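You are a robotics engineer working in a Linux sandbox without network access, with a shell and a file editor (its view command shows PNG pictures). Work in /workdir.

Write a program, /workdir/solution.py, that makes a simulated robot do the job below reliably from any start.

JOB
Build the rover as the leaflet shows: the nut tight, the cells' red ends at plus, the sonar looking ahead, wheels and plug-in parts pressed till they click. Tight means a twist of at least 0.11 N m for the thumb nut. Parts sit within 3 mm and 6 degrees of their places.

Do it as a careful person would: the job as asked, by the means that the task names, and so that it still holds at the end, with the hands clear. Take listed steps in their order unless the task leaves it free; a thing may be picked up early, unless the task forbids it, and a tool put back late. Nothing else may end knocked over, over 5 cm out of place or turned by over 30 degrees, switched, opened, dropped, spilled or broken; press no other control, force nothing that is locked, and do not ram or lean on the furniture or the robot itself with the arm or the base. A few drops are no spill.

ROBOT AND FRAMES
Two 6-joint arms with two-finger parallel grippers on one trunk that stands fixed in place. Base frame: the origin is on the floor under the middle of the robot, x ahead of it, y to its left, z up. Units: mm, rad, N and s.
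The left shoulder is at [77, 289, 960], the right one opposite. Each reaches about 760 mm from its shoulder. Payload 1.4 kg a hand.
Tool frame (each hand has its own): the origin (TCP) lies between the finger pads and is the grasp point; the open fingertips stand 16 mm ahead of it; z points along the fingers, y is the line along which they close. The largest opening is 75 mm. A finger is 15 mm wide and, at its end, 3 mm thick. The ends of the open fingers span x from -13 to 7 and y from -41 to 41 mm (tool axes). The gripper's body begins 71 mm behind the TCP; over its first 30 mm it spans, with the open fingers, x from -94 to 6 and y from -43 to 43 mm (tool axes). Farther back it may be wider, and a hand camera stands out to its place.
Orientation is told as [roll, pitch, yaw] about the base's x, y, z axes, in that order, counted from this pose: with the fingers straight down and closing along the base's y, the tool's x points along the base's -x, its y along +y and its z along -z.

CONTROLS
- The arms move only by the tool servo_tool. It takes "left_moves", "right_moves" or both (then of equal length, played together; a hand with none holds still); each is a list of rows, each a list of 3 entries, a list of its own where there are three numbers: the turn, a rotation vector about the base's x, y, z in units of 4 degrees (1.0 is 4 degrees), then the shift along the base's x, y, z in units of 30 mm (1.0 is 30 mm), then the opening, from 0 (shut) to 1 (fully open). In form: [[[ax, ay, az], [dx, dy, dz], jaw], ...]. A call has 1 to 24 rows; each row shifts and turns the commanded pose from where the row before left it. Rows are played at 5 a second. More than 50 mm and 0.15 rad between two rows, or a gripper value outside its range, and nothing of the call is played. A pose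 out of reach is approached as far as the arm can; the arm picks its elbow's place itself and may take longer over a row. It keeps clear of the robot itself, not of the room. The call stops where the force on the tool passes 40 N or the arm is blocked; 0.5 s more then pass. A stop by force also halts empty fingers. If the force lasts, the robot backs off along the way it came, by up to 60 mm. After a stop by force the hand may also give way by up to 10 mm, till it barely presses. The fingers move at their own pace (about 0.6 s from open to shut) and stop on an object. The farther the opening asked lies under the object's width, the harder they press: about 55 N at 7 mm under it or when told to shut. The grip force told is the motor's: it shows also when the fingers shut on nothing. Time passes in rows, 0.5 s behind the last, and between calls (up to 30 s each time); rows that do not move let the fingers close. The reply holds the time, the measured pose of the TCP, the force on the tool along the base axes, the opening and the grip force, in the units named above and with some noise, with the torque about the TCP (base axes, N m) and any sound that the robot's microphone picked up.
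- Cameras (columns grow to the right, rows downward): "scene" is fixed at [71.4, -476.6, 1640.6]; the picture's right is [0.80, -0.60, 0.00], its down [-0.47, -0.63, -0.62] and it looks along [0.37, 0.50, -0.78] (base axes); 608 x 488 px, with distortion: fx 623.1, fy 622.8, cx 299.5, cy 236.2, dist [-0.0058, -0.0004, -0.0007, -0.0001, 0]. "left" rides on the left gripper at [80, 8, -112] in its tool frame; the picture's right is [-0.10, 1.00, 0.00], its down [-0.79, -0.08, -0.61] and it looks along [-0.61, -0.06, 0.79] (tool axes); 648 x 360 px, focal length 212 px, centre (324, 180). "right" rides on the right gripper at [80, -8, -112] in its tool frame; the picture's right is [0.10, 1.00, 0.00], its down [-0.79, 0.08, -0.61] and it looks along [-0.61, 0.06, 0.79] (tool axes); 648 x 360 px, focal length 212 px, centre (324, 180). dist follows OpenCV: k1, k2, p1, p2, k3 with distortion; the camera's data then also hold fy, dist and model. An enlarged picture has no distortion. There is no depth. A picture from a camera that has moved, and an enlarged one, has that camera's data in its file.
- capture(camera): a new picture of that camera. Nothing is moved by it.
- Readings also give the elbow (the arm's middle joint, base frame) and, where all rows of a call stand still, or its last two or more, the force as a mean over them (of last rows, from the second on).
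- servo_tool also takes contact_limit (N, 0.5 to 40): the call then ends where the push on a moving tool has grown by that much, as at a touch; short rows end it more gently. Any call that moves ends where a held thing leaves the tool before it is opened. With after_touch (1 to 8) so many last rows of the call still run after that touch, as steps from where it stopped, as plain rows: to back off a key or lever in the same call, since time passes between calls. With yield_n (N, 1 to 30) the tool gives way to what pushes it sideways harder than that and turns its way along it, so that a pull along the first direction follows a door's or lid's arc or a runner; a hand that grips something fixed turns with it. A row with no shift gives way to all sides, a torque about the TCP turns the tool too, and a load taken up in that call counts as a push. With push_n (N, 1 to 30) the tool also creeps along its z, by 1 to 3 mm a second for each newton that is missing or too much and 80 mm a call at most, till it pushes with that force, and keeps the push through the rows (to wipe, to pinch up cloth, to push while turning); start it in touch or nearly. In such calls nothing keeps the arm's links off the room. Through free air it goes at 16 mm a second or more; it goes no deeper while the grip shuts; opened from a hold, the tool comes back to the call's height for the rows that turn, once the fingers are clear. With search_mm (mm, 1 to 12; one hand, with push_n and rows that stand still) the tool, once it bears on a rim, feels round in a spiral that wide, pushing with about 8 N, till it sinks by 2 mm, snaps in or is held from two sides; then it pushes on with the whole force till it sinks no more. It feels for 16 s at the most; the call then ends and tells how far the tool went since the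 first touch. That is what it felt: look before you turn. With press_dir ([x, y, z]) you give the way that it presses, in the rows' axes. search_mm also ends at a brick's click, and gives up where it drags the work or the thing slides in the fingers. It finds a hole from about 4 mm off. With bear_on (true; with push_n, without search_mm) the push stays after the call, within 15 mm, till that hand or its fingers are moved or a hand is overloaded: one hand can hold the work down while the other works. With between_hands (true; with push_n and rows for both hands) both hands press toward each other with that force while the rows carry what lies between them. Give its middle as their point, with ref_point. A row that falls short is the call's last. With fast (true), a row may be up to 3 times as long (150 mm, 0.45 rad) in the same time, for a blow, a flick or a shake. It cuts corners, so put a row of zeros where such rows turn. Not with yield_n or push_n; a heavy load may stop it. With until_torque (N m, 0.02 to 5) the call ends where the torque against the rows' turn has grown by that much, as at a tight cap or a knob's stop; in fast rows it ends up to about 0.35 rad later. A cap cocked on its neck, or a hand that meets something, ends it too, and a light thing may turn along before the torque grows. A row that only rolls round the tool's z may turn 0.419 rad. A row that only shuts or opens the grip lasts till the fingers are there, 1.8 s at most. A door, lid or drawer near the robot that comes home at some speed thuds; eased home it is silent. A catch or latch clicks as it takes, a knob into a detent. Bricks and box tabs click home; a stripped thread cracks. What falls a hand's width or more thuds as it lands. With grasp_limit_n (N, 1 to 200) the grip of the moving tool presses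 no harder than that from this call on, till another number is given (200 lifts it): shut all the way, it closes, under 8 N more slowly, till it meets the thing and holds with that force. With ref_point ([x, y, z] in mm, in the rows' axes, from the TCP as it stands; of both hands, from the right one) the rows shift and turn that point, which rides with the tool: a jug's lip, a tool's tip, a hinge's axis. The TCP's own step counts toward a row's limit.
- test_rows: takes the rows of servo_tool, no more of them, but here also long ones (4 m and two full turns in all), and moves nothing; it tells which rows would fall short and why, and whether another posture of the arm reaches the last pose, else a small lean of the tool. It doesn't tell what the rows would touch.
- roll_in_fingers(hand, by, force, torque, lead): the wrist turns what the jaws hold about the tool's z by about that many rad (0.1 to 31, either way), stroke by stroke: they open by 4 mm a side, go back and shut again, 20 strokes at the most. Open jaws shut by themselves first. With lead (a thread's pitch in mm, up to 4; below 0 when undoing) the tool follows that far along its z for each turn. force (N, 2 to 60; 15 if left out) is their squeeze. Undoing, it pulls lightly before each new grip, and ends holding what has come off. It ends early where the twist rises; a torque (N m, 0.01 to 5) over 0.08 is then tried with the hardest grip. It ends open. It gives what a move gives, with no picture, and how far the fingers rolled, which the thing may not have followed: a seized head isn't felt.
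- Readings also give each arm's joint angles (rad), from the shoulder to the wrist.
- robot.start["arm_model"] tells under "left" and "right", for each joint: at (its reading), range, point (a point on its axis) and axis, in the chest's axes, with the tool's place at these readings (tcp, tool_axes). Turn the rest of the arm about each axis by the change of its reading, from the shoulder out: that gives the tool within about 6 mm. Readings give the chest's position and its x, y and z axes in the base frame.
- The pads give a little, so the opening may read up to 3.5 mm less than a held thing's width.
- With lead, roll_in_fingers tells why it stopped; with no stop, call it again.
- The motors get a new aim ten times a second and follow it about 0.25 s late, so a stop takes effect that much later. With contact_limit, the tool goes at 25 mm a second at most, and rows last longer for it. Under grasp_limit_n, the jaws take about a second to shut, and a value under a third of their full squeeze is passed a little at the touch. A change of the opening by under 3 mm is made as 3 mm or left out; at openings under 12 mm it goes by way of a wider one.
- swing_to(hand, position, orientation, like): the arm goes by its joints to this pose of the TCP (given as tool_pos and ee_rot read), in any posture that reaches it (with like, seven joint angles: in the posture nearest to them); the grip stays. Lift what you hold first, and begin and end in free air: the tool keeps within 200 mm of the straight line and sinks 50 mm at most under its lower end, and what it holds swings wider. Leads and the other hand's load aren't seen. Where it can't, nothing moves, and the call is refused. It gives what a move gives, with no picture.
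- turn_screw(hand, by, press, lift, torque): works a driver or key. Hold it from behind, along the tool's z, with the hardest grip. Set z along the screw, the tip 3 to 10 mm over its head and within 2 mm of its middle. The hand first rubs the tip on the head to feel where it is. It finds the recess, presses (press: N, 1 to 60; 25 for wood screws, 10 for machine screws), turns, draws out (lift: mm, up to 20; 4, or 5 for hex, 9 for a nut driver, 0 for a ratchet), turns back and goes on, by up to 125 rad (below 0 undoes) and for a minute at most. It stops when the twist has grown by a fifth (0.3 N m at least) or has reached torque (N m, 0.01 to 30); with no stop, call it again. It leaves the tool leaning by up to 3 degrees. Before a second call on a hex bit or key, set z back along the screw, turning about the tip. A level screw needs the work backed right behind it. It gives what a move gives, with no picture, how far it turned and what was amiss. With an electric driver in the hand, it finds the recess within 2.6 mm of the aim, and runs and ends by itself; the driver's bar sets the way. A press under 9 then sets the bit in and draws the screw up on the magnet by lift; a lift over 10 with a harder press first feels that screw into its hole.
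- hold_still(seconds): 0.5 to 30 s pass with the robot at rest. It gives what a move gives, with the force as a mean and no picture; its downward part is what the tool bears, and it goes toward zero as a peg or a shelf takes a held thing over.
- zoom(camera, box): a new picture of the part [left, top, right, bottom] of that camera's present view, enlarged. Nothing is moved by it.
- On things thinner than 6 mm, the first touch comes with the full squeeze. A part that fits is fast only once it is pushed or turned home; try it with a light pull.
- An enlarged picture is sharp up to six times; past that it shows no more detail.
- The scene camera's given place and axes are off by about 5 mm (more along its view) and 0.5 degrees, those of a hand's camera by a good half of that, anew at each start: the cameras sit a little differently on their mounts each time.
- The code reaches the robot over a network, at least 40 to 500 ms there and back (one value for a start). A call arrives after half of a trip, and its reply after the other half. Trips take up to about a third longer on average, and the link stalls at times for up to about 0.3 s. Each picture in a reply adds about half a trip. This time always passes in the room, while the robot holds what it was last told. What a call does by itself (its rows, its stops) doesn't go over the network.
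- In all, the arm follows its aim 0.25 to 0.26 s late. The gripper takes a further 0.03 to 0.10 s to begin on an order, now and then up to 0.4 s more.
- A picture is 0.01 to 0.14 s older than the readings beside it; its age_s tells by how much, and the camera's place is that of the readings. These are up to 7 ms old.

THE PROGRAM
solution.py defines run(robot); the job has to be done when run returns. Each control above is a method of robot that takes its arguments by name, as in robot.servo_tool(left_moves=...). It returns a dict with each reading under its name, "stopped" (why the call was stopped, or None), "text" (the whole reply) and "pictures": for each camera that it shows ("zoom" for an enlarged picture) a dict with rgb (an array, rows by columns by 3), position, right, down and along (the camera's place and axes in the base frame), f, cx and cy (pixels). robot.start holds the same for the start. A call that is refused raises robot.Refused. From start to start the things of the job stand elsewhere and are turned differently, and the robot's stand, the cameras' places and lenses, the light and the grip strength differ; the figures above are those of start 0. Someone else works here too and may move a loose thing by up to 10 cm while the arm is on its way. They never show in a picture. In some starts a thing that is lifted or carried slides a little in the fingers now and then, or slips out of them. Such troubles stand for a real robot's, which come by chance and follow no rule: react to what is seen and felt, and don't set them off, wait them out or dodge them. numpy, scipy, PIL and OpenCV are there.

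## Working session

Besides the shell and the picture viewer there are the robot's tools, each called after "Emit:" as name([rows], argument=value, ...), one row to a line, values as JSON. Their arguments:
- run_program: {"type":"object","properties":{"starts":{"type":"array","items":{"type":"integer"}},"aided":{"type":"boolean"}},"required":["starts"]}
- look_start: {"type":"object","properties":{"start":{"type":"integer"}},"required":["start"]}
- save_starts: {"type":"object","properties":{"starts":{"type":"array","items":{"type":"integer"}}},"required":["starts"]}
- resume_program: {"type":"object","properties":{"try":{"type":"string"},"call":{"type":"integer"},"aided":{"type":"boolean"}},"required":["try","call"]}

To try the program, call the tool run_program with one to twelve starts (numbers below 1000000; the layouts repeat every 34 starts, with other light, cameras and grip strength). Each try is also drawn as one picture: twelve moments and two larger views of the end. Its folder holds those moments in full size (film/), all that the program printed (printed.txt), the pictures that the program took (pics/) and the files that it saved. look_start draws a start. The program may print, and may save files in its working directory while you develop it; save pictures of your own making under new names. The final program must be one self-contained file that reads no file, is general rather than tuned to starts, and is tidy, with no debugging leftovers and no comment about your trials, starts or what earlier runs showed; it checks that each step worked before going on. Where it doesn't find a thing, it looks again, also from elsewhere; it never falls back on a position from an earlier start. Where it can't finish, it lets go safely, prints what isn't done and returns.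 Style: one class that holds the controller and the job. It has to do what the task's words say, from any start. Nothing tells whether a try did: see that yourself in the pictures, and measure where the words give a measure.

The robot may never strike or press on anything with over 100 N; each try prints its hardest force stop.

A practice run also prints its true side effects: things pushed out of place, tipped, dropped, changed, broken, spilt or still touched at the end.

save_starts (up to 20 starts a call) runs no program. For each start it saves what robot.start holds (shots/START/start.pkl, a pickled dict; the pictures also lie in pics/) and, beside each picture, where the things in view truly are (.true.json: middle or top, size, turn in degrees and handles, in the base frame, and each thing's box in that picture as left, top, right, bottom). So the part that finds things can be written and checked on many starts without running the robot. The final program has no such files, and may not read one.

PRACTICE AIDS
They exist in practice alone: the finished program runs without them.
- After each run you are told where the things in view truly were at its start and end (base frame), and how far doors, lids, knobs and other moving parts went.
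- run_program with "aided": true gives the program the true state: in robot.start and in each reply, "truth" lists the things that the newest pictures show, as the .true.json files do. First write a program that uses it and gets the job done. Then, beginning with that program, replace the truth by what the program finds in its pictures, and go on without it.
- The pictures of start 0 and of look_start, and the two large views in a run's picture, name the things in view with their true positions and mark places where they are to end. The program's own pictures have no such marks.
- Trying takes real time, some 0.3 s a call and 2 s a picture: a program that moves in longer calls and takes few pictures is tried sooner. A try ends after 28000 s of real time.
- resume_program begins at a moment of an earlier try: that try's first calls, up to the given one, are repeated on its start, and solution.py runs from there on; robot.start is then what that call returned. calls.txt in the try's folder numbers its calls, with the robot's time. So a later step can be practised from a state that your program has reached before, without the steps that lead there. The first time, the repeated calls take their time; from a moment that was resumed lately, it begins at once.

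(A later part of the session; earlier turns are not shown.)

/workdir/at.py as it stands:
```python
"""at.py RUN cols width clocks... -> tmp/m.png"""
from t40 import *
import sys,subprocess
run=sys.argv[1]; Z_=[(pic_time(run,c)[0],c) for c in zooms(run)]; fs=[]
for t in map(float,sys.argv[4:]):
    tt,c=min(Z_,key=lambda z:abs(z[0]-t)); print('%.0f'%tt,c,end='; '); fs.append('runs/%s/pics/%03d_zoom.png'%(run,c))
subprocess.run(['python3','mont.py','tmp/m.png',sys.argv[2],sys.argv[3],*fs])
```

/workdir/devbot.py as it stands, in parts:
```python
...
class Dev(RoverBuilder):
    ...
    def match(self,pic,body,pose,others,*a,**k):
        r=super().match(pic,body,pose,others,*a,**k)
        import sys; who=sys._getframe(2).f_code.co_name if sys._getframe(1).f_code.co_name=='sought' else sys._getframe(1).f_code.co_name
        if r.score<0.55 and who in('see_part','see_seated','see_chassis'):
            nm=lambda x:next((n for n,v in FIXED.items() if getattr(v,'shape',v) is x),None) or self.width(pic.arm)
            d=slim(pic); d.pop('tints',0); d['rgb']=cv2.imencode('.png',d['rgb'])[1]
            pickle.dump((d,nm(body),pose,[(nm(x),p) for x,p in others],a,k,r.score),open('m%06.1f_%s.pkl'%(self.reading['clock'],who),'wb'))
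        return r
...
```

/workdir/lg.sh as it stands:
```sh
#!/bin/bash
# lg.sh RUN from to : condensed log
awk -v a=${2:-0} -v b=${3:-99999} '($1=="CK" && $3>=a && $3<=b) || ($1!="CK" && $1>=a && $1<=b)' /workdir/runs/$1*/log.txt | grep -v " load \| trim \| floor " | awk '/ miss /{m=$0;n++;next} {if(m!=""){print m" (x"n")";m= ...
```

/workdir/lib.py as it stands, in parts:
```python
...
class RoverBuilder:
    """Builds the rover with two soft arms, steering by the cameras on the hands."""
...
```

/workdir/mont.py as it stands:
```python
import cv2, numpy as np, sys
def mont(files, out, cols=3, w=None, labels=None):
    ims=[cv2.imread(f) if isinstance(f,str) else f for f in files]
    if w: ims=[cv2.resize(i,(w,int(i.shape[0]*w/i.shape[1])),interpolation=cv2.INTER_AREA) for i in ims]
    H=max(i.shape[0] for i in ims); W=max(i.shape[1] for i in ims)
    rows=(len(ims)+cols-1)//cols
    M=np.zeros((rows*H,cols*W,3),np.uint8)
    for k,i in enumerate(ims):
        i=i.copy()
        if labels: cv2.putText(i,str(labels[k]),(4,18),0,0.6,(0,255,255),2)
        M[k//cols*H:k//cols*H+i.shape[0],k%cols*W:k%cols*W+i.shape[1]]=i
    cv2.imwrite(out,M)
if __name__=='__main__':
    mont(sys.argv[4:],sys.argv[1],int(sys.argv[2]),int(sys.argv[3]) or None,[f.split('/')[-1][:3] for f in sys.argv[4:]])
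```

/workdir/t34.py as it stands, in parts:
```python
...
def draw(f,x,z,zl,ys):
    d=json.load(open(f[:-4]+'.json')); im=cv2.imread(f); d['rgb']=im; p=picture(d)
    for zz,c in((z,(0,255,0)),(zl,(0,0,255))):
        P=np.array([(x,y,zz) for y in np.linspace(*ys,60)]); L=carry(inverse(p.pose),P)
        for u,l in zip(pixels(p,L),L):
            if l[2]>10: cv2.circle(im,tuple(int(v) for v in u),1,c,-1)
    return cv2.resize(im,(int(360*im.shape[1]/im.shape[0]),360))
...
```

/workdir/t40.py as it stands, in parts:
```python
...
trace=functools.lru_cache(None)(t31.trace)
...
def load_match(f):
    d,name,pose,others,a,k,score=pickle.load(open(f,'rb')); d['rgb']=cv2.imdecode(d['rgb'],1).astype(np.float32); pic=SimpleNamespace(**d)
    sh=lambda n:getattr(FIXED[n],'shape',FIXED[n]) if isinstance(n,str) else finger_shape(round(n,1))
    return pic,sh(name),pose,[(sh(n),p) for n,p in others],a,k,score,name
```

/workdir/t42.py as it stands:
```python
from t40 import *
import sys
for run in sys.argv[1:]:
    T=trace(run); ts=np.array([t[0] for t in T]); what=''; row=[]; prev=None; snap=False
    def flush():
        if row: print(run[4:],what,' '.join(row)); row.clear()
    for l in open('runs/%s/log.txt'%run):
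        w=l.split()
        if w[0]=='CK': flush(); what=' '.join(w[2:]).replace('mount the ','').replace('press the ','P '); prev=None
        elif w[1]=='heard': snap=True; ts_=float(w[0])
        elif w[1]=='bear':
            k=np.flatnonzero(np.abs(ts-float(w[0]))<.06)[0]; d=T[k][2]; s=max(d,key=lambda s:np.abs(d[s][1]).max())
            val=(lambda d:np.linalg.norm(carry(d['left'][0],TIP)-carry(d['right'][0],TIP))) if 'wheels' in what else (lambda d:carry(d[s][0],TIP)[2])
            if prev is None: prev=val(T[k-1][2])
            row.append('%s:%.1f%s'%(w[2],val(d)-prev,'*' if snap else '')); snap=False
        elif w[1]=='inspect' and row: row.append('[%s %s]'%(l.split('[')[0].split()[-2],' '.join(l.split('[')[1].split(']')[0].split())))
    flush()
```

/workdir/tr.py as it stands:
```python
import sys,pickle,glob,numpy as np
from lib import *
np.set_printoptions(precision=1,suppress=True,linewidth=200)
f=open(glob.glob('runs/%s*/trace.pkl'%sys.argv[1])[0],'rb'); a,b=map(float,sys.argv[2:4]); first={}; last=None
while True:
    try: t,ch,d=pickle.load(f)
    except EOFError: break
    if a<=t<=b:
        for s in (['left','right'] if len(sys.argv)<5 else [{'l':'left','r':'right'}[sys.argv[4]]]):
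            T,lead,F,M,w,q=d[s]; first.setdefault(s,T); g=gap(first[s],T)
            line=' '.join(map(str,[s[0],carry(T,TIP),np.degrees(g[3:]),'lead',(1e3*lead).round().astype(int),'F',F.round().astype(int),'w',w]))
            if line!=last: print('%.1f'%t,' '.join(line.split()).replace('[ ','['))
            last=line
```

```bash
cd /workdir && cat runs/*/log.txt | grep " heard " | cut -d' ' -f2- | sed 's/^ *[0-9.]* *//' | sort | uniq -c; grep -h "heard" runs/*/texts.txt | sed 's/^[0-9.]* //' | sort | uniq -c | sort -rn | head; OMP_NUM_THREADS=1 python3 t42.py 065_start{1,3,9,11,25,29} | cut -c1-170
```

```text
      1 heard pop
    108 heard snap
      2 heard thud
      1 heard thud, thud
     55 heard: snap
      1 heard: thud
start1 1038 P wheels home 14:-12.7 17:-14.6 20:-14.8 23:-15.6* 31:-16.2 [0.77 0.1 -0.2 -0.1 -0.1 0.2 0.1] [0.84 -1.3 -0.5 0.3 0.1 -0.9 -1.2]
start1 1139 P wheels home 14:-8.6 17:-10.6 20:-10.6 23:-11.7 26:-11.7 29:-11.0 32:-11.0 35:-11.4 [0.96 0.1 -0.3 -0. 0.1 0.1 0.1] [0.67 0.7 -0.1 0.7 0.1 -3.2 -0.1]
start1 1238 cell 8:-1.1 11:-1.5 14:-2.2 17:-3.1 20:-8.7*
start1 1296 cell 8:-0.8 11:-1.6 14:-6.8*
start1 1351 controller 13:-0.9 16:-2.3 19:-2.6 22:-3.5 25:-3.8 28:-3.7 29:-3.9 [0.85 0.4 -0. 1.6 0.1 -1.9 0.7]
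start1 1433 P controller home 13:-0.6 16:-0.7 19:-1.4 22:-2.4*
start1 1473 radio 12:-2.5 15:-2.6 18:-3.5*
start1 1535 line sensor 13:-2.1 16:-2.1 19:-2.5 22:-2.7 25:-2.9 28:-4.0 31:-4.5 34:-5.8 37:-7.5*
start1 1654 line sensor 13:-1.7 16:-2.5 19:-2.5 22:-3.4 25:-3.8 28:-4.8 31:-5.7*
start1 1814 tail lamp 9:-1.4 12:-2.3 15:-3.0 18:-4.4 21:-4.8 24:-5.8 27:-6.2 30:-7.4*
start1 1995 sonar 13:-2.3 16:-2.3 19:-2.9 22:-3.1 25:-4.3*
start3 1075 P wheels home 14:-9.1 17:-9.7 20:-10.7* 28:-10.4 [0.92 0.1 -0.2 0.2 -0. 0.7 -0.2] [0.81 -0.9 -0.1 -0.1 -0.1 -0.7 1.5]
start3 1152 cell 8:-0.9 11:-1.8 14:-7.3*
start3 1291 controller 13:-1.7* 16:-1.9 19:-2.0 22:-2.3 25:-2.0 28:-3.7*
start3 1341 radio 12:-1.5 15:-2.2 18:-3.5*
start3 1668 tail lamp 9:-0.3* 12:-0.3 15:-0.7 18:-1.1 21:-1.0 24:-1.9*
start3 1799 sonar 13:-3.0 16:-3.6 19:-3.8 22:-4.7*
start9 1069 P wheels home 14:-9.7 17:-9.8 20:-10.2 23:-11.0* 31:-10.4 [0.95 -0.1 0.1 0.1 -0.1 0. 0.2] [0.76 0.1 -0.4 0.2 0. -0.2 -0.3]
start9 1153 cell 8:-1.0 11:-5.4 14:-7.5*
start9 1210 cell 8:-0.7 11:-1.7 14:-5.5 17:-8.2*
start9 1301 controller 13:-1.9 16:-2.0 19:-2.4 22:-2.6 25:-4.0*
start9 1377 radio 12:-0.6 15:-1.1 18:-1.4 21:-1.5 24:-2.5 27:-2.6 30:-3.6*
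start9 1439 line sensor 2:0.9 [0.67 -0.2 0. 1.8 0.4 0.8 -1.3]
start9 1584 P line sensor home 13:-1.8 16:-1.9 19:-2.6 22:-2.9 25:-3.4 28:-3.5 31:-4.0 34:-4.2 37:-4.9 40:-6.2 43:-8.0 [0.77 0.1 -0.1 1.1 -0.2 -0.1 -1.3]
start9 1644 line sensor 13:-1.4 16:-2.7*
start9 1736 line sensor 3:0.6 [0.54 -0.2 -0.1 1.6 -0.1 1.5 -1.2]
start9 1884 P line sensor home 13:-1.6 16:-1.8 19:-2.4 22:-2.4 25:-2.9 28:-3.1 31:-3.7 34:-3.9 37:-3.9 40:-4.5 43:-5.3 [0.58 0.3 -2.2 5.3 -3.8 -0. -1.5]
start9 2004 line sensor 13:-1.7 16:-2.1 19:-3.1*
start9 2057 tail lamp 9:-1.3 12:-1.8 15:-2.2 18:-3.5 21:-4.6*
start9 2209 sonar 13:-2.4 16:-3.7*
start11 1026 P wheels home 14:-11.3 17:-12.0 20:-11.6 23:-12.3 26:-12.2* 33:-12.3 [0.88 0.8 -0.5 0.1 0.1 0.3 1.] [0.89 -0.1 -0.3 0.3 -0.1 0.1 0.1]
start11 1132 cell 8:-0.8 11:-1.6 14:-5.0 17:-7.9*
start11 1177 cell 8:-0.8 11:-2.5 14:-2.5 17:-7.7*
start11 1230 controller 13:-1.9 16:-2.3 19:-3.5 22:-4.4 25:-4.4 28:-5.1*
start11 1286 radio 12:-1.5 15:-1.5 18:-2.3 21:-3.7*
start11 1332 line sensor 13:-1.3 16:-2.5 19:-3.3*
start11 1418 line sensor 13:-1.0 16:-1.3 19:-1.4 22:-1.9 25:-2.1 28:-2.5 31:-2.8 34:-4.0*
start11 1579 tail lamp 9:-1.9 12:-2.8 15:-4.2 18:-5.0*
start11 1766 sonar 13:-1.6 16:-2.6*
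start25 1206 P wheels home 14:-15.7 17:-16.4 20:-16.4 23:-17.0* [0.80 -0.2 -0.4 -0.1 -0. 0.9 0.3] [0.78 0.2 -0.3 -0.2 0. -0.5 -0.]
start25 1303 cell 8:-0.8 11:-5.4 14:-6.2*
start25 1358 cell 8:-0.9 11:-3.1 14:-3.2 17:-8.7*
start25 1404 controller 13:-2.2 16:-3.2 19:-3.7 22:-3.3 25:-4.6*
start25 1472 radio 12:-0.3 15:-1.7 18:-1.8 21:-2.8 24:-2.8 27:-2.8 30:-2.9 31:-2.6
start25 1542 line sensor 13:-1.4* 16:-2.1 19:-2.1 22:-2.8 25:-3.1 28:-3.3 31:-4.7 34:-8.1 37:-8.4 40:-8.7 41:-8.7 [0.79 -0.1 0. 1.4 0.1 -0. -2.8]
start25 1692 P line sensor home 13:-1.2 16:-2.1*
start25 1728 line sensor 13:-0.7 16:-0.7 19:-1.1 22:-1.4 25:-2.2*
start25 1874 tail lamp 9:-2.0 12:-1.7 15:-3.7*
start25 2057 sonar 13:-1.3 16:-1.5 19:-2.2 22:-2.8 25:-3.8*
start29 1254 P wheels home 14:-9.2 17:-10.9 20:-11.4* 28:-12.6* [0.93 -0.3 0.2 0.3 -0.1 0.3 -0.8] [0.79 -0.2 -1.2 0.2 -0. 1.5 -1.]
start29 1334 cell 8:-1.0 11:-1.9 14:-7.0*
start29 1386 cell 8:-1.7 11:-2.0 14:-8.1*
start29 1460 controller 13:-2.2 16:-2.8 19:-2.9 22:-3.7 25:-3.8 28:-4.4 31:-5.8*
start29 1522 radio 12:-1.2 15:-1.6 18:-2.3 21:-2.9 24:-4.0*
start29 1584 line sensor 13:-1.8 16:-1.8 19:-2.1 22:-2.6 25:-3.0 28:-3.3 [0.71 0.1 0.3 1.4 0.6 -1. 1.9]
start29 1679 P line sensor home 13:-2.0 16:-2.3 19:-3.1 22:-3.3 25:-3.7 28:-4.1 31:-4.6 34:-4.9 37:-5.3 40:-5.9 43:-5.9 [0.59 -0.5 -0. 3.9 -0.3 -3.7 -0.1]
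start29 1724 line sensor 13:-2.1 16:-3.1 19:-3.1 22:-3.9 25:-5.0 28:-5.0 31:-7.0*
start29 1824 line sensor 13:-1.1 16:-1.9 19:-2.0 22:-2.8 25:-3.7*
start29 1979 tail lamp 9:-2.8 12:-3.1 15:-4.4 18:-5.7 21:-6.2 24:-7.1 27:-8.8*
start29 2118 sonar 13:-2.3 16:-2.4 19:-3.0 22:-3.7 25:-5.2*
```

```bash
cd /workdir; ./lg.sh 065_start3 1400 1668 | grep -v " part \| plan " ; ./lg.sh 065_start25 1660 1728; python3 tr.py 065_start25 1655 1690 r | cut -c1-120;  python3 tr.py 065_start25 1655 1690 l | cut -c1-120
```

```text
1424.3 miss [-0.1 0.4 -4.3 0.9 0.6 -0.2] (x7)
1424.3 force [-2.1 -0.5 5.2] [490.52 206.75]
1429.0 bear 12 12 [11]
1430.7 bear 15 15 [15]
1432.2 heard snap
1432.2 bear 18 18 [17]
CK 897 1437 mount the line sensor
1441.7 ends [20.8 0. ]
1467.7 grip 14.0 13.2 [0.2 0. 2.7 0. -1. 0. ]
1510.2 grip 14.0 13.0 [-0.9 0. 1.3 0. -0.6 0. ]
1523.0 miss [-0.6 1.2 -2. 0.1 -0.7 0.2] (x4)
1528.5 heard snap
1528.5 miss [-0.1 -0.2 -7.1 -1.3 -0.7 -0.3] (x1)
1528.5 force [-1. -0.1 4.3] [489.89 206.46]
CK 956 1536 mount the line sensor
1547.0 ends [-55.2 0. ]
1565.8 grip 14.0 13.0 [-0.9 0. 1.4 -0. -0.1 -0. ]
1598.5 grip 14.0 13.0 [-1. 0. -0.3 -0. 0.1 -0. ]
1641.1 grip 14.0 13.0 [-0.8 0. -0.8 -0. -0.4 -0. ]
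1655.4 miss [0.9 0.5 -1.5 0.4 -0.8 0.5] (x5)
1660.9 heard snap
1660.9 miss [-0.1 -0.1 -7. -0.4 -0.2 -0. ] (x1)
1660.9 force [-0.4 0.8 4.6] [491.54 207.11]
CK 1036 1668 mount the tail lamp
1661.8 slid 0.81 [-0. -0.1 -1.2 7.1 -0.2 0. ]
1661.8 miss [-0.3 0.5 -2.3 -0.4 7.5 -0.2] (x1)
1661.8 force [-0.7 -1. 8.2] [420.72 81.89]
1667.1 bear 13 13 [10]
1668.7 bear 16 16 [14]
1670.3 bear 19 19 [17]
1671.9 bear 22 22 [19]
1673.7 bear 25 25 [22]
1675.6 bear 28 28 [25]
1677.4 bear 31 31 [28]
1679.2 bear 34 34 [29]
1681.0 bear 37 37 [32]
1683.4 bear 40 38 [32]
1685.8 bear 41 38 [32]
1691.6 inspect line sensor 0.79 282 [-0.1 0. 1.4 0.1 -0. -2.8] loose [-0.5 0.1 2. ] sw -0.09 d 185
CK 1048 1692 press the line sensor home
1703.1 inspect line sensor 0.89 300 [-0.2 -0. 1.3 0.1 0. -2.9] loose [-1.2 0.4 0.1] sw -0.01 d 178
1723.0 bear 13 13 [11]
1724.6 heard snap
1724.6 bear 16 16 [14]
CK 1066 1728 mount the line sensor
1656.0 r [249.1 -479.3 949.3] [-0. -0. -0.] lead [-3 0 -1 7 -5 2] F [0 0 1] w 24.1
1658.3 r [249.1 -479.3 949.3] [-0. 0. 0.] lead [-3 0 -1 7 -5 2] F [0 0 0] w 24.1
1663.8 r [249. -479.3 949.2] [0. 0. 0.] lead [-3 0 -1 7 -5 2] F [0 0 0] w 24.1
1665.1 r [249. -479.3 949.7] [-0.1 -0.1 0. ] lead [-3 2 -1 7 -5 2] F [0 -1 0] w 24.1
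1667.1 r [249. -479.3 949.7] [-0.1 -0.1 0. ] lead [-3 2 -1 7 -5 2] F [0 0 0] w 24.1
1675.6 r [248.8 -479.1 949.4] [-0. -0. 0.] lead [-3 2 -2 7 -5 2] F [0 0 0] w 24.1
1681.0 r [248.5 -478.8 949.4] [0. 0. 0.] lead [-3 2 -2 5 -5 2] F [0 0 0] w 24.1
1683.4 r [248.1 -479.1 949.4] [0. 0. -0.1] lead [-1 2 -2 5 -5 2] F [0 -1 0] w 24.1
1685.8 r [248.1 -479.1 949.4] [0. 0. -0.1] lead [-1 2 -2 5 -5 2] F [0 0 0] w 24.1
1688.0 r [248.1 -479.1 949.4] [0. 0. -0.1] lead [-1 2 -2 5 -5 2] F [1 0 -1] w 24.1
1689.8 r [248.1 -479.1 949.4] [0. 0. -0.1] lead [-1 2 -2 5 -5 2] F [0 0 0] w 24.1
1656.0 l [315.7 44.5 776.2] [-0. -0. -0.] lead [4 10 5 7 13 6] F [-1 0 0] w 13.0
1658.3 l [314. 47.1 771.6] [0.8 0.5 0. ] lead [4 30 5 4 11 6] F [-1 1 3] w 13.0
1661.8 l [314.8 45.7 770.7] [0.7 0.4 -0. ] lead [4 42 18 -8 0 6] F [-1 -1 8] w 13.0
1663.8 l [314. 46.1 766.7] [-6.1 -0.1 0. ] lead [9 -23 19 -30 -22 11] F [1 -2 1] w 13.0
1665.1 l [313.8 46.7 765.2] [-6.4 -0. 0. ] lead [6 -5 19 -23 -24 8] F [2 -1 4] w 13.0
1667.1 l [312.3 46.2 763.7] [-6.4 0.1 -0.1] lead [2 52 29 -9 -17 2] F [0 0 10] w 13.0
1668.7 l [311.5 46.1 763.1] [-6.3 0.2 -0.2] lead [4 62 36 -12 -22 2] F [0 0 14] w 13.0
1670.3 l [312. 46.5 763.1] [-6.3 0.2 -0. ] lead [2 75 43 -15 -26 2] F [0 0 17] w 13.0
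1671.9 l [312.1 46.5 762.4] [-6.3 0.2 -0. ] lead [2 85 50 -16 -31 2] F [0 -1 19] w 13.0
1673.7 l [311.5 46.9 762.1] [-6.2 0.4 -0. ] lead [2 97 57 -21 -34 2] F [-1 0 22] w 13.0
1675.6 l [311.2 47.2 761.9] [-6.1 0.4 -0. ] lead [2 110 63 -24 -39 2] F [0 0 25] w 13.0
1677.4 l [309.4 48.2 760.5] [-5.9 0.6 -0.1] lead [3 120 66 -27 -43 2] F [0 0 28] w 13.0
1679.2 l [308.2 50.1 757.1] [-5.6 1.1 -0. ] lead [1 124 71 -28 -46 2] F [-1 0 29] w 13.0
1681.0 l [307.7 49.7 756.8] [-5.5 1.1 -0.1] lead [3 134 80 -33 -50 2] F [1 -1 32] w 13.0
1683.4 l [308. 50.3 756.5] [-5.5 1.2 0. ] lead [1 138 83 -33 -52 2] F [0 0 32] w 13.0
1685.8 l [307.5 49.8 756.5] [-5.5 1.2 -0.1] lead [3 138 83 -33 -52 2] F [-1 0 32] w 13.0
1688.0 l [312.7 45.8 765.2] [-6.1 0. -0.2] lead [0 19 12 -9 -7 0] F [0 0 7] w 13.0
1689.8 l [313. 46.1 765.2] [-6.1 -0. -0.1] lead [0 19 12 -9 -9 0] F [0 0 1] w 21.1
```

```bash
cd /workdir; ./lg.sh 065_start7 0 700 | grep -v " clue \| colour " | head -60; cat runs/065_start7/printed.txt | head -20
```

```text
CK 0 0 find the parts
CK 90 108 bring the chassis within reach
 107.8 station [400. 80.] -90.00000000000006 []
CK 104 132 mount the gear motor
 131.6 plan gear motor left SEAT [0. 0.] 20.0
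 138.3 part gear motor 0.53 700 [1.3 -0.4 -0.1 0. -0. -0. ] sw 0.03
 144.5 part gear motor 0.65 700 [1. 0.4 -0.2 0. -0.2 -0.1] sw 0.03
 149.5 grip 20.0 19.3 [-0.8 0. -0.9 0. 0.1 0. ]
 159.0 setback the chassis is not where it was
 159.0 recover
 180.6 part gear motor 0.64 700 [1.7 0.1 0.1 0.2 -0.1 -0.2] sw 0.04
CK 135 187 bring the chassis within reach
 186.8 station [400. 80.] -90.0 ['gear motor', 'line sensor']
CK 149 239 mount the gear motor
 239.1 plan gear motor left SEAT [6. 6.] 20.0
 244.4 part gear motor 0.63 700 [-0.6 0.6 -0.1 0.1 -0.1 0.2] sw 0.04
 250.6 part gear motor 0.66 653 [0.4 0.3 -0.1 0.1 -0.1 0.1] sw 0.03
 253.7 grip 20.0 19.3 [0.4 0. 0.5 0. 0.4 -0. ]
 261.6 setback the chassis is not where it was
 261.6 recover
 282.9 part gear motor 0.65 700 [-0.3 -0.3 0. 0.1 -0.3 -0.5] sw 0.03
CK 179 289 bring the chassis within reach
 288.7 station [400. 80.] -90.00000000000001 ['gear motor', 'line sensor']
 313.2 part line sensor 0.93 338 [3.8 -1.8 0.4 0. -0.1 6.2] sw 0.03
 320.6 part line sensor 0.86 362 [-1.3 2.3 1.1 0.2 0.1 0.2] sw 0.01
 324.8 grip 14.0 12.9 [0.3 0. 1. -0. 0.1 0. ]
 342.8 part line sensor 0.94 330 [2.2 2.3 0.4 0.2 -0.2 -0.3] sw -0.01
CK 218 367 mount the gear motor
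 367.4 plan gear motor left SEAT [0. 0.] 20.0
 377.7 part gear motor 0.65 700 [-1.9 0.8 0.1 0.1 0. 0.1] sw 0.02
 380.6 part gear motor 0.64 700 [-0.3 -0.7 -0.1 0.2 0.1 0. ] sw 0.03
 383.7 grip 20.0 19.3 [0.8 0. 1.2 -0. 0.1 -0. ]
 391.6 setback the chassis is not where it was
 391.6 recover
 414.9 part gear motor 0.64 700 [1.2 -0.3 0. 0.2 -0. -0.2] sw 0.04
CK 249 421 bring the chassis within reach
 420.8 station [400. 80.] -89.99999999999999 ['gear motor']
CK 267 467 mount the gear motor
 466.9 plan gear motor left SEAT [6. 6.] 20.0
 477.0 part gear motor 0.64 700 [-0.2 0. -0.3 0.1 0. 0.1] sw 0.03
 481.6 part gear motor 0.68 653 [0.6 0.6 -0.2 0.1 0. 0.1] sw 0.03
 484.7 grip 20.0 19.3 [-0.9 0. 0.9 0. -0.1 -0. ]
 492.7 setback the chassis is not where it was
 492.7 recover
 514.2 part gear motor 0.66 700 [0.3 0.2 0.3 0.1 -0.4 -0. ] sw 0.04
CK 297 520 bring the chassis within reach
 520.3 station [400. 80.] -89.99999999999999 ['gear motor']
CK 313 563 mount the gear motor
 562.9 plan gear motor left SEAT [6. 6.] 20.0
 573.0 part gear motor 0.62 700 [-1.8 -0.7 -0.1 0.1 -0.1 -0.1] sw 0.03
 577.5 part gear motor 0.66 665 [-0.8 0.4 -0.5 -0. 0.1 0.1] sw 0.03
 580.6 grip 20.0 19.3 [-0.4 0. 1.6 0. -0.3 -0. ]
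 588.6 setback the chassis is not where it was
 588.6 recover
 610.1 part gear motor 0.65 700 [-1. 0.8 -0.2 0.1 -0.2 0. ] sw 0.03
CK 343 617 bring the chassis within reach
 616.8 station [400. 80.] -89.99999999999997 ['gear motor']
CK 360 663 mount the gear motor
 662.8 plan gear motor left SEAT [0. 0.] 20.0
 673.0 part gear motor 0.64 700 [-1.4 -0.3 -0.1 0.1 0. -0.1] sw 0.02
Setback (mount the gear motor): the chassis is not where it was.
Setback (mount the gear motor): the chassis is not where it was.
Setback (mount the gear motor): the chassis is not where it was.
Setback (mount the gear motor): the chassis is not where it was.
Setback (mount the gear motor): the chassis is not where it was.
Setback (mount the gear motor): the chassis is not where it was.
Setback (mount the gear motor): the chassis is not where it was.
Not done: mount the gear motor, and what follows that in the leaflet.
```

```bash
cd /workdir && ls runs/065_start7/m0* | head; cat > t44.py <<'E'
"""t44.py files... : redo saved low-score matches, overlay -> tmp/m.png"""
from t40 import *
import sys
b=RoverBuilder.__new__(RoverBuilder); b.random=np.random.default_rng(0); ims=[]
for f in sys.argv[1:]:
    pic,body,pose,others,a,k,score,name=load_match(f); r=b.match(pic,body,pose,others,*a,**k)
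    print(f[-28:],name,'was %.2f now %.2f'%(score,r.score),r.count,np.round(gap(pose,r.pose)*(1,1,1,57,57,57),1),a[:2])
    im=dev.draw(pic,[(body,r.local)]+others,1); im=cv2.resize(im,(648,360)); cv2.putText(im,f[-24:],(4,16),0,.55,(0,255,255),2); ims.append(im)
while len(ims)%2: ims.append(0*ims[0])
cv2.imwrite('tmp/m.png',np.vstack([np.hstack(ims[i:i+2]) for i in range(0,len(ims),2)]))
E
OMP_NUM_THREADS=1 python3 t44.py $(ls runs/065_start7/m0*chassis* | sed -n '3,6p'); cat src/d_vision.py
```

```text
runs/065_start7/m0010.1_see_chassis.pkl
runs/065_start7/m0138.3_see_part.pkl
runs/065_start7/m0159.0_see_chassis.pkl
runs/065_start7/m0186.8_see_chassis.pkl
runs/065_start7/m0261.6_see_chassis.pkl
runs/065_start7/m0288.7_see_chassis.pkl
runs/065_start7/m0391.6_see_chassis.pkl
runs/065_start7/m0420.8_see_chassis.pkl
runs/065_start7/m0492.7_see_chassis.pkl
runs/065_start7/m0588.6_see_chassis.pkl
art7/m0186.8_see_chassis.pkl chassis was 0.09 now 0.09 700 [  6.5 -13.9  -1.9  -0.6  -1.3  -2.8] (8, 3)
art7/m0261.6_see_chassis.pkl chassis was 0.13 now 0.13 700 [-5.7 -6.3  5.7 -0.3  0.2 -3.4] (9.0, 3.0)
art7/m0288.7_see_chassis.pkl chassis was 0.10 now 0.10 700 [-4.   2.3 -1.5  0.2  0.6  0.2] (8, 3)
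art7/m0391.6_see_chassis.pkl chassis was 0.14 now 0.11 700 [-4.2 -8.3  6.8 -0.4  0.  -2.9] (9.0, 3.0)

# ---------------------------------------------------------------- pictures


def picture(data):
    axes = square(np.array([data["right"], data["down"], data["along"]]).T)
    return SimpleNamespace(rgb=data["rgb"].astype(np.float32), f=data["f"], middle=np.array([data["cx"], data["cy"]]),
                           size=np.array(data["rgb"].shape[1::-1]), pose=frame(data["position"], axes))


def pixels(pic, points):
    """Where points, given in the camera's axes, lie in the picture."""
    return pic.middle + pic.f * points[..., :2] / np.maximum(points[..., 2:], 1.0)


def rays_at(pic, uv):
    flat = (np.asarray(uv, float) - pic.middle) / pic.f
    return unit(np.concatenate([flat, np.ones_like(flat[..., :1])], axis=-1))


def colours_at(image, uv):
    at = (uv - 0.5).astype(np.float32)
    return cv2.remap(image, at[..., 0], at[..., 1], cv2.INTER_LINEAR, borderMode=cv2.BORDER_REPLICATE)


def within(pic, uv, margin):
    return np.all((uv > margin) & (uv < pic.size - margin), axis=-1)


def edges_seen(pic, body, pose, others=(), most=700):
    """Points on the edges that the camera sees, with the paints on both sides. Poses are in the camera's axes."""
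    points = carry(pose, body.points)
    rays = unit(points)
    left, right = body.left @ pose[:3, :3].T, body.right @ pose[:3, :3].T
    facing = np.c_[np.sum(left * rays, axis=1), np.sum(right * rays, axis=1)] < 0
    crease = facing.all(axis=1) & (np.sum(left * right, axis=1) < 0.85)
    keep = np.flatnonzero(((facing[:, 0] != facing[:, 1]) | crease) & (points[:, 2] > 20)
                          & within(pic, pixels(pic, points), 4))
    keep = keep[np.linspace(0, len(keep) - 1, min(len(keep), 3 * most)).astype(int)]
    points, rays, tangents = points[keep], rays[keep], body.tangents[keep] @ pose[:3, :3].T
    across = unit(np.cross(tangents, rays))
    across *= np.sign(np.sum(across * (left + right)[keep], axis=1))[:, None]
    distance = np.linalg.norm(points, axis=1)
    aside = across * np.maximum(0.3, 1.2 * distance / pic.f)[:, None]
    depth, paint = cast([(body, pose), *others], np.zeros(3),
                        unit(np.vstack([points + 0.02 * across, points - aside, points + aside])))
    depth, (_, inner, outer) = depth.reshape(3, -1), paint.reshape(3, -1)
    crease = crease[keep]
    good = (depth[0] > distance - 0.5) & (inner == body.paint[keep]) & (depth[1] > distance - 3)
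    good &= (inner != PAINT["unsure"]) & (outer != PAINT["unsure"]) & (depth[2] > distance - 3)
    plain = np.abs(PALETTE[inner] - PALETTE[outer]).max(axis=1) < 30
    good &= ~plain | (inner == PAINT["steel"]) | (crease & (inner != PAINT["rim"]))
    good = np.flatnonzero(good)
    good = good[np.linspace(0, len(good) - 1, min(len(good), most)).astype(int)]
    uv = pixels(pic, points[good])
    along = unit(pixels(pic, points[good] + 0.1 * tangents[good]) - uv)
    normals = along[:, ::-1] * (1, -1)
    normals *= np.sign(np.sum(normals * (pixels(pic, points[good] + 0.1 * across[good]) - uv), axis=1))[:, None]
    metal = (inner == PAINT["steel"]) | (inner == PAINT["gold"])
    loose = plain | (inner == PAINT["steel"]) | (outer == PAINT["steel"]) | ((inner == PAINT["cream"]) & (outer == PAINT["table"]))
    return SimpleNamespace(points=body.points[keep][good], normals=normals, inner=inner[good], outer=outer[good],
                           loose=loose[good], crease=(crease & plain & ~metal)[good])


TONES = np.array([[0.25, 0.25, 0.25], [1.0, -1.0, 0.0], [0.45, 0.45, -0.9]])


def edge_strengths(pic, edges, uv, reach):
    """How much the picture, at whole pixel steps across each edge, changes as that edge's paints would have it."""
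    steps = np.arange(-reach - 3, reach + 4)
    along = edges.normals[:, ::-1] * (1, -1)
    line = uv[:, None] + steps[None, :, None] * edges.normals[:, None]
    profile = sum(colours_at(pic.rgb, line + k * along[:, None]) for k in (-2, -1, 0, 1, 2)) / 5
    rise = (profile[:, 4:] + profile[:, 3:-1] - profile[:, 1:-3] - profile[:, :-4]) / 2
    level = (profile[:, 4:] + profile[:, :-4]).mean(axis=2) / 2 + 25
    change = rise @ TONES.T
    wanted = unit((PALETTE[edges.outer] - PALETTE[edges.inner]) @ TONES.T)
    size = np.linalg.norm(change, axis=2)
    agree = np.einsum("ijk,ik->ij", change, wanted)
    raw = np.where(edges.loose[:, None], size, np.maximum(agree, 0) ** 2 / (size + 1e-6))
    return raw, raw / level


def edge_offsets(pic, edges, uv, reach):
    """How many pixels outward each edge is found, and how sure that is."""
    raw, strength = edge_strengths(pic, edges, uv, reach)
    steps = np.arange(-reach, reach + 1)
    peak = (raw[:, 1:-1] >= raw[:, :-2]) & (raw[:, 1:-1] > raw[:, 2:])
    sure = 1 - np.exp(-(strength[:, 1:-1] / 0.15) ** 2)
    merit = peak * np.sqrt(strength[:, 1:-1]) * sure * np.exp(-0.7 * (steps / reach) ** 2)
    best, rows = merit.argmax(axis=1), np.arange(len(uv))
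    before, top, after = (raw[rows, best + k] for k in range(3))
    fine = np.clip(0.5 * (after - before) / (2 * top - before - after + 1e-6), -0.5, 0.5)
    return steps[best] + fine, (peak * sure)[rows, best]


def slopes(pic, edges, pose):
    """Pixels that each edge moves outward for each component of a nudge of the pose."""
    points = carry(pose, edges.points)
    pull = np.c_[edges.normals, -np.sum(edges.normals * points[:, :2], axis=1) / points[:, 2]] * pic.f / points[:, 2:]
    return np.c_[pull, np.cross(points - pose[:3, 3], pull)]


def spread(mm, degrees, axes=np.eye(3)):
    """The weight of a guess that is good to so many mm along, and degrees about, the given axes."""
    both = np.kron(np.eye(2), axes)
    return both @ np.diag(np.r_[np.broadcast_to(mm, 3), np.radians(np.broadcast_to(degrees, 3))] ** -2.0) @ both.T


def fit(pic, body, pose, others=(), guess=None, weight=spread(20, 10), reaches=(3, 2, 1.2, 0.7, 0.5, 0.4)):
    """Lay a shape's edges on those of the picture, seeking them within the reaches (mm) in turn.

    The outline may show a little swollen or shrunk, so a small thing's size tells little of how far away it is.
    """
    guess, prior = pose if guess is None else guess, block_diag(weight, 0.15 ** -2)
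    result = SimpleNamespace(pose=pose, score=0.0, count=0, weight=weight, metal=0.0, swell=0.0)
    for reach_mm in reaches:
        edges = edges_seen(pic, body, pose, others)
        if len(edges.points) < 12:
            return result
        scale = pic.f / np.median(carry(pose, edges.points)[:, 2])
        reach, outline = max(2, round(reach_mm * scale)), ~edges.crease
        uv = pixels(pic, carry(pose, edges.points))
        offsets, sure = edge_offsets(pic, edges, uv, reach)
        sure = sure * np.where(outline, 1, 0.4 * (reach_mm < 1))
        rows, step, back = np.c_[slopes(pic, edges, pose), scale * outline], np.zeros(7), np.r_[gap(pose, guess), 0]
        for width in (reach, reach / 2, reach / 3, max(0.6, reach / 5)):
            weights = sure / (1 + ((offsets - rows @ step) / width) ** 2) ** 2
            trust = min(1, 60 / len(rows)) / max(0.5, reach / 5) ** 2
            normal = trust * (rows.T * weights) @ rows
            step = np.linalg.solve(normal + prior, trust * rows.T @ (weights * offsets) + prior @ back)
        pose = nudged(pose, step[:6])
    matched = sure * np.exp(-0.5 * ((offsets - rows @ step) / max(1.0, 0.2 * scale)) ** 2)
    weight = normal[:6, :6] - np.outer(normal[6, :6], normal[6, :6]) / (normal + prior)[6, 6]
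    return SimpleNamespace(pose=pose, score=matched[outline].sum() / (outline.sum() + 5), count=len(rows), weight=weight,
                           metal=np.sum((matched - 0.4)[edges.inner == PAINT["steel"]]), swell=step[6])


def slide(pic, body, pose, others=(), reach_mm=15, blur_mm=0.7):
    """Shift a shape across the line of sight to where its outline meets the most edges; gives the pose and a mark."""
    edges = edges_seen(pic, body, pose, others, most=160)
    use = ~edges.crease
    if use.sum() < 10:
        return pose, 0.0
    points = carry(pose, edges.points[use])
    scale = pic.f / np.median(points[:, 2])
    shrink = max(1, round(blur_mm * scale))
    cache = pic.__dict__.setdefault("slopes", {})
    if shrink not in cache:
        small = cv2.GaussianBlur(pic.rgb, (0, 0), 0.8 * shrink)[shrink // 2::shrink, shrink // 2::shrink]
        level = small.mean(axis=2, keepdims=True) + 25
        cache[shrink] = [cv2.Sobel(small, -1, *way) / 4 @ TONES.T.astype(np.float32) / level for way in ((1, 0), (0, 1))]
    by_x, by_y = cache[shrink]
    n = max(1, round(reach_mm * scale / shrink))
    by_x, by_y = (np.pad(g, ((n, n + 1), (n, n + 1), (0, 0))) for g in (by_x, by_y))
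    wanted = unit((PALETTE[edges.outer] - PALETTE[edges.inner]) @ TONES.T).astype(np.float32)
    total = np.zeros((2 * n + 1, 2 * n + 1), np.float32)
    cells = (pixels(pic, points) / shrink).astype(int)
    for (u, v), (nx, ny), tone, loose in zip(cells, edges.normals[use], wanted[use], edges.loose[use]):
        window = np.s_[v:v + 2 * n + 1, u:u + 2 * n + 1]
        change = float(nx) * by_x[window] + float(ny) * by_y[window]
        size = np.sqrt(np.einsum("ijk,ijk->ij", change, change))
        value = 0.7 * size if loose else np.maximum(change @ tone, 0) ** 2 / (size + 1e-6)
        total += value / (value + 0.15)
    v, u = np.unravel_index(total.argmax(), total.shape)
    middle = points.mean(axis=0)
    ray = rays_at(pic, pixels(pic, middle) + (np.array([u, v]) - n) * shrink)
    swing = Rotation.from_rotvec(np.cross(unit(middle), ray)).as_matrix()
    return frame(axes=swing) @ pose, total.max() / (len(cells) + 5)
```

View /workdir/tmp/m.png

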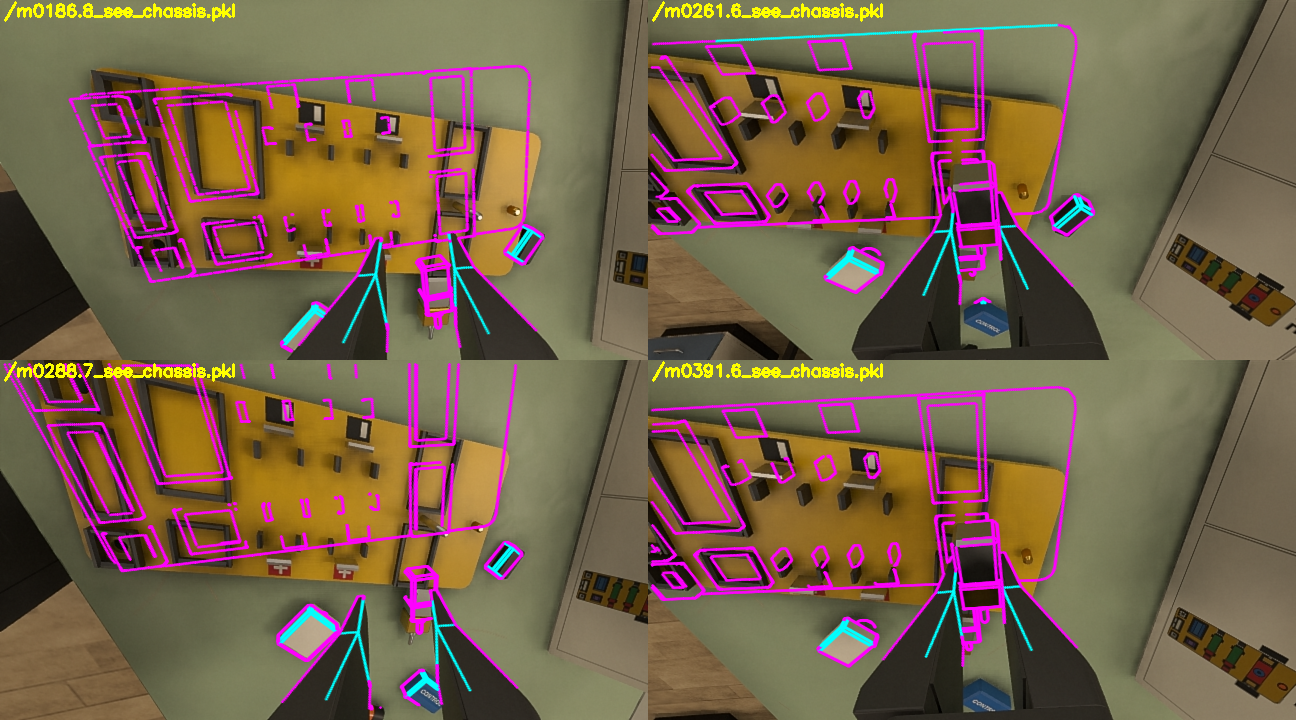

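```bash
cd /workdir && cat > t45.py <<'E'
"""t45.py RUN from to : chassis pose whenever it changes"""
from t40 import *
import sys
last=None
for t,ch,d in trace(sys.argv[1]):
    if float(sys.argv[2])<=t<=float(sys.argv[3]):
        v=np.r_[ch[:3,3],np.degrees(np.arctan2(ch[1,0],ch[0,0]))]
        if last is None or np.abs(v-last).max()>float((sys.argv+[4])[4]): print('%.0f'%t,v.round().astype(int),end='; '); last=v
print()
E
OMP_NUM_THREADS=1 python3 t45.py 065_start7 0 400; python3 tr.py 065_start7 107 135 l | cut -c1-120; python3 at.py 065_start7 4 400 116 120 129 131 138 159 186 190
```

```text
1 [0 0 0 0]; 12 [431  96 747 -88]; 20 [432  96 743 -86]; 130 [403  80 743 -90]; 218 [ 412   53  743 -105]; 237 [400  76 743 -91]; 302 [ 393   54  743 -104]; 366 [403  78 743 -91]; 
107.8 l [319.3 375.7 1058.1] [-0. -0. -0.] lead [2 12 -19 10 -15 15] F [-2 0 -2] w 75.0
109.6 l [319.4 375.5 1058.1] [-0. -0. -0.3] lead [2 12 -19 10 -13 10] F [-1 -1 -2] w 75.0
113.6 l [407.9 65.4 798.3] [6.5 11.2 -85.8] lead [1 18 -24 9 6 14] F [-1 1 0] w 35.0
115.7 l [411.8 67.2 780. ] [7.4 11.2 -85.6] lead [6 27 -2 3 15 12] F [0 0 1] w 35.0
117.6 l [412. 69.7 778.4] [8.1 11.7 -85.6] lead [6 20 -2 1 8 18] F [-2 0 0] w 35.0
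119.6 l [412. 68. 760.4] [7.8 11.7 -85.8] lead [-3 21 8 -7 -12 10] F [0 0 1] w 35.0
121.4 l [412.5 67.1 758.5] [7.7 11.5 -85.9] lead [-3 22 5 8 -9 8] F [-1 1 0] w 35.0
123.5 l [411.7 67.7 758.6] [7.6 11.7 -85.9] lead [-3 22 5 4 -9 8] F [0 1 2] w 24.1
126.2 l [380.3 55.5 759.7] [7.9 10.9 -90. ] lead [-10 -22 9 -3 12 -10] F [3 -1 -1] w 24.1
128.2 l [379.9 55.9 759. ] [7.9 11.1 -90.1] lead [0 -2 0 -1 0 -2] F [-1 2 0] w 24.1
129.7 l [379.7 55.7 758.9] [7.8 11.1 -90.2] lead [0 -2 0 -1 2 -2] F [-1 0 0] w 35.0
131.6 l [379.4 57. 801.5] [7.8 11.3 -89.9] lead [2 -28 -17 14 2 10] F [0 0 -1] w 35.0
132.9 l [378.8 58.1 802.6] [8. 11.6 -89.8] lead [2 -27 -15 7 0 10] F [1 -2 -2] w 35.0
118 114; 118 114; 133 124; 133 124; 138 127; 159 141; 187 159; 187 159; 
```

View /workdir/tmp/m.png

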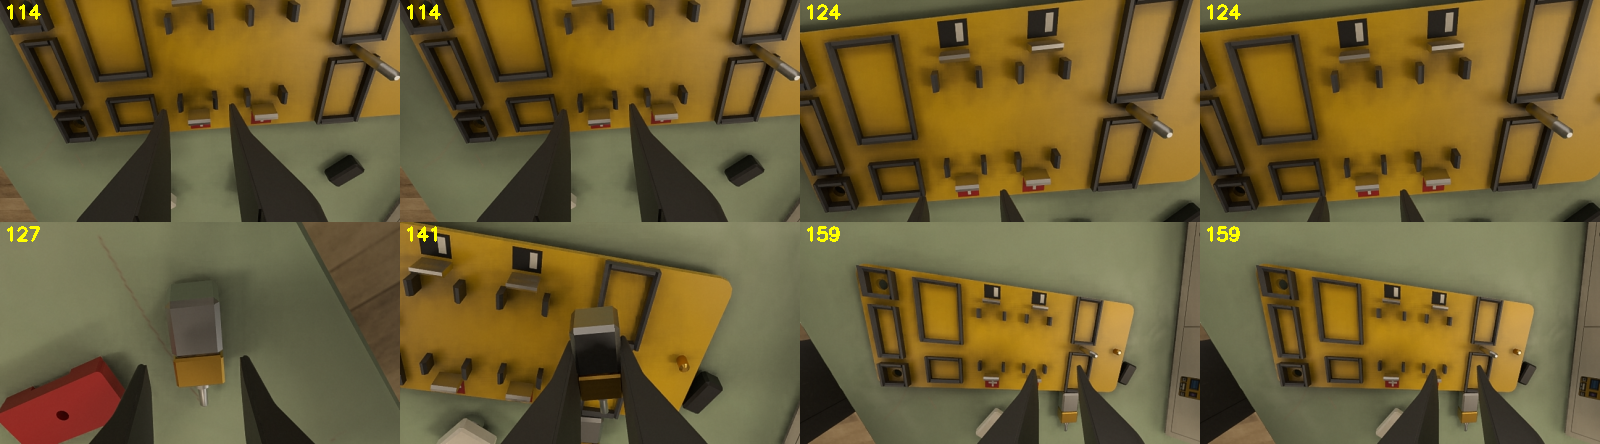

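```bash
cd /workdir && python3 tr.py 065_start7 131 160 l | cut -c1-120; python3 tr.py 065_start7 366 392 l | cut -c1-120; grep -c . runs/065_start7/calls.txt; sed -n 20,40p runs/065_start7/printed.txt; cat runs/065_start7/texts.txt | awk '$1>130 && $1<160' | cut -c1-200
```

```text
131.6 l [379.4 57. 801.5] [-0. -0. -0.] lead [2 -28 -17 14 2 10] F [0 0 -1] w 35.0
132.9 l [378.8 58.1 802.6] [0.3 0.1 0.1] lead [2 -27 -15 7 0 10] F [1 -2 -2] w 35.0
138.3 l [296.4 229.8 781.4] [-0.4 0.1 148.8] lead [10 -20 13 -11 7 -12] F [1 -1 0] w 31.9
141.0 l [294.6 229.9 770.2] [0.4 0.3 148.9] lead [9 14 6 -4 -12 -12] F [0 0 1] w 31.9
142.7 l [293.1 229.8 749.8] [0.7 0.5 149. ] lead [8 14 3 -4 -10 -10] F [0 -1 1] w 31.9
144.5 l [295. 230.4 749. ] [0.3 0.2 149.6] lead [6 10 2 5 10 8] F [1 0 1] w 31.9
147.5 l [295.5 230.6 748.9] [0.1 0.2 149.4] lead [5 10 2 2 12 9] F [0 -1 1] w 31.9
149.5 l [295.3 230.7 748.9] [0.1 0.2 149.3] lead [5 10 2 2 12 6] F [-1 -1 1] w 19.3
151.8 l [295.7 231.2 790.3] [-0.1 -0.2 149.3] lead [4 -19 -11 4 8 8] F [0 0 -2] w 19.3
153.5 l [296.6 231.1 790.6] [-0.2 -0.2 149.3] lead [4 -19 -9 4 8 8] F [0 0 -2] w 19.3
159.0 l [471.2 54.4 785.9] [0.5 -0.2 0.1] lead [-2 17 -6 -1 -13 13] F [-3 3 0] w 19.3
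367.4 l [250.1 478.5 953. ] [-0. -0. -0.] lead [2 -8 7 5 -10 -9] F [1 0 0] w 30.2
368.7 l [250. 478.5 952.9] [0. 0. 0.] lead [2 -8 7 5 -10 -9] F [1 0 0] w 30.2
373.8 l [250. 478.5 952.9] [0. 0. 0.] lead [2 -8 7 5 -10 -9] F [0 1 0] w 30.2
374.6 l [250. 478.5 952.9] [0. 0. 0.] lead [2 -8 7 5 -10 -9] F [1 0 0] w 30.2
377.7 l [367.3 313.4 774.8] [-6.2 15.1 -43.3] lead [-8 4 -12 -1 5 6] F [-2 0 0] w 33.3
380.6 l [367.3 315.3 751.1] [-5.3 14.9 -43.2] lead [-6 16 9 -5 15 -9] F [0 0 1] w 33.3
383.7 l [366.9 315.5 750.5] [-5.3 15. -43.2] lead [-6 14 9 -5 14 -9] F [0 0 2] w 19.3
385.9 l [366.9 315.4 790.3] [-5.3 15.2 -43.2] lead [-6 -28 -8 5 14 -9] F [0 0 -2] w 19.3
387.6 l [367.1 314.8 790.6] [-5.3 15.1 -43.3] lead [-4 -27 -8 5 14 -9] F [0 0 -1] w 19.3
391.6 l [476.3 46.5 790.5] [8.9 16.7 -132.8] lead [-4 17 6 6 -10 8] F [-3 2 0] w 19.3
436cat: runs/065_start7/texts.txt: No such file or directory
```

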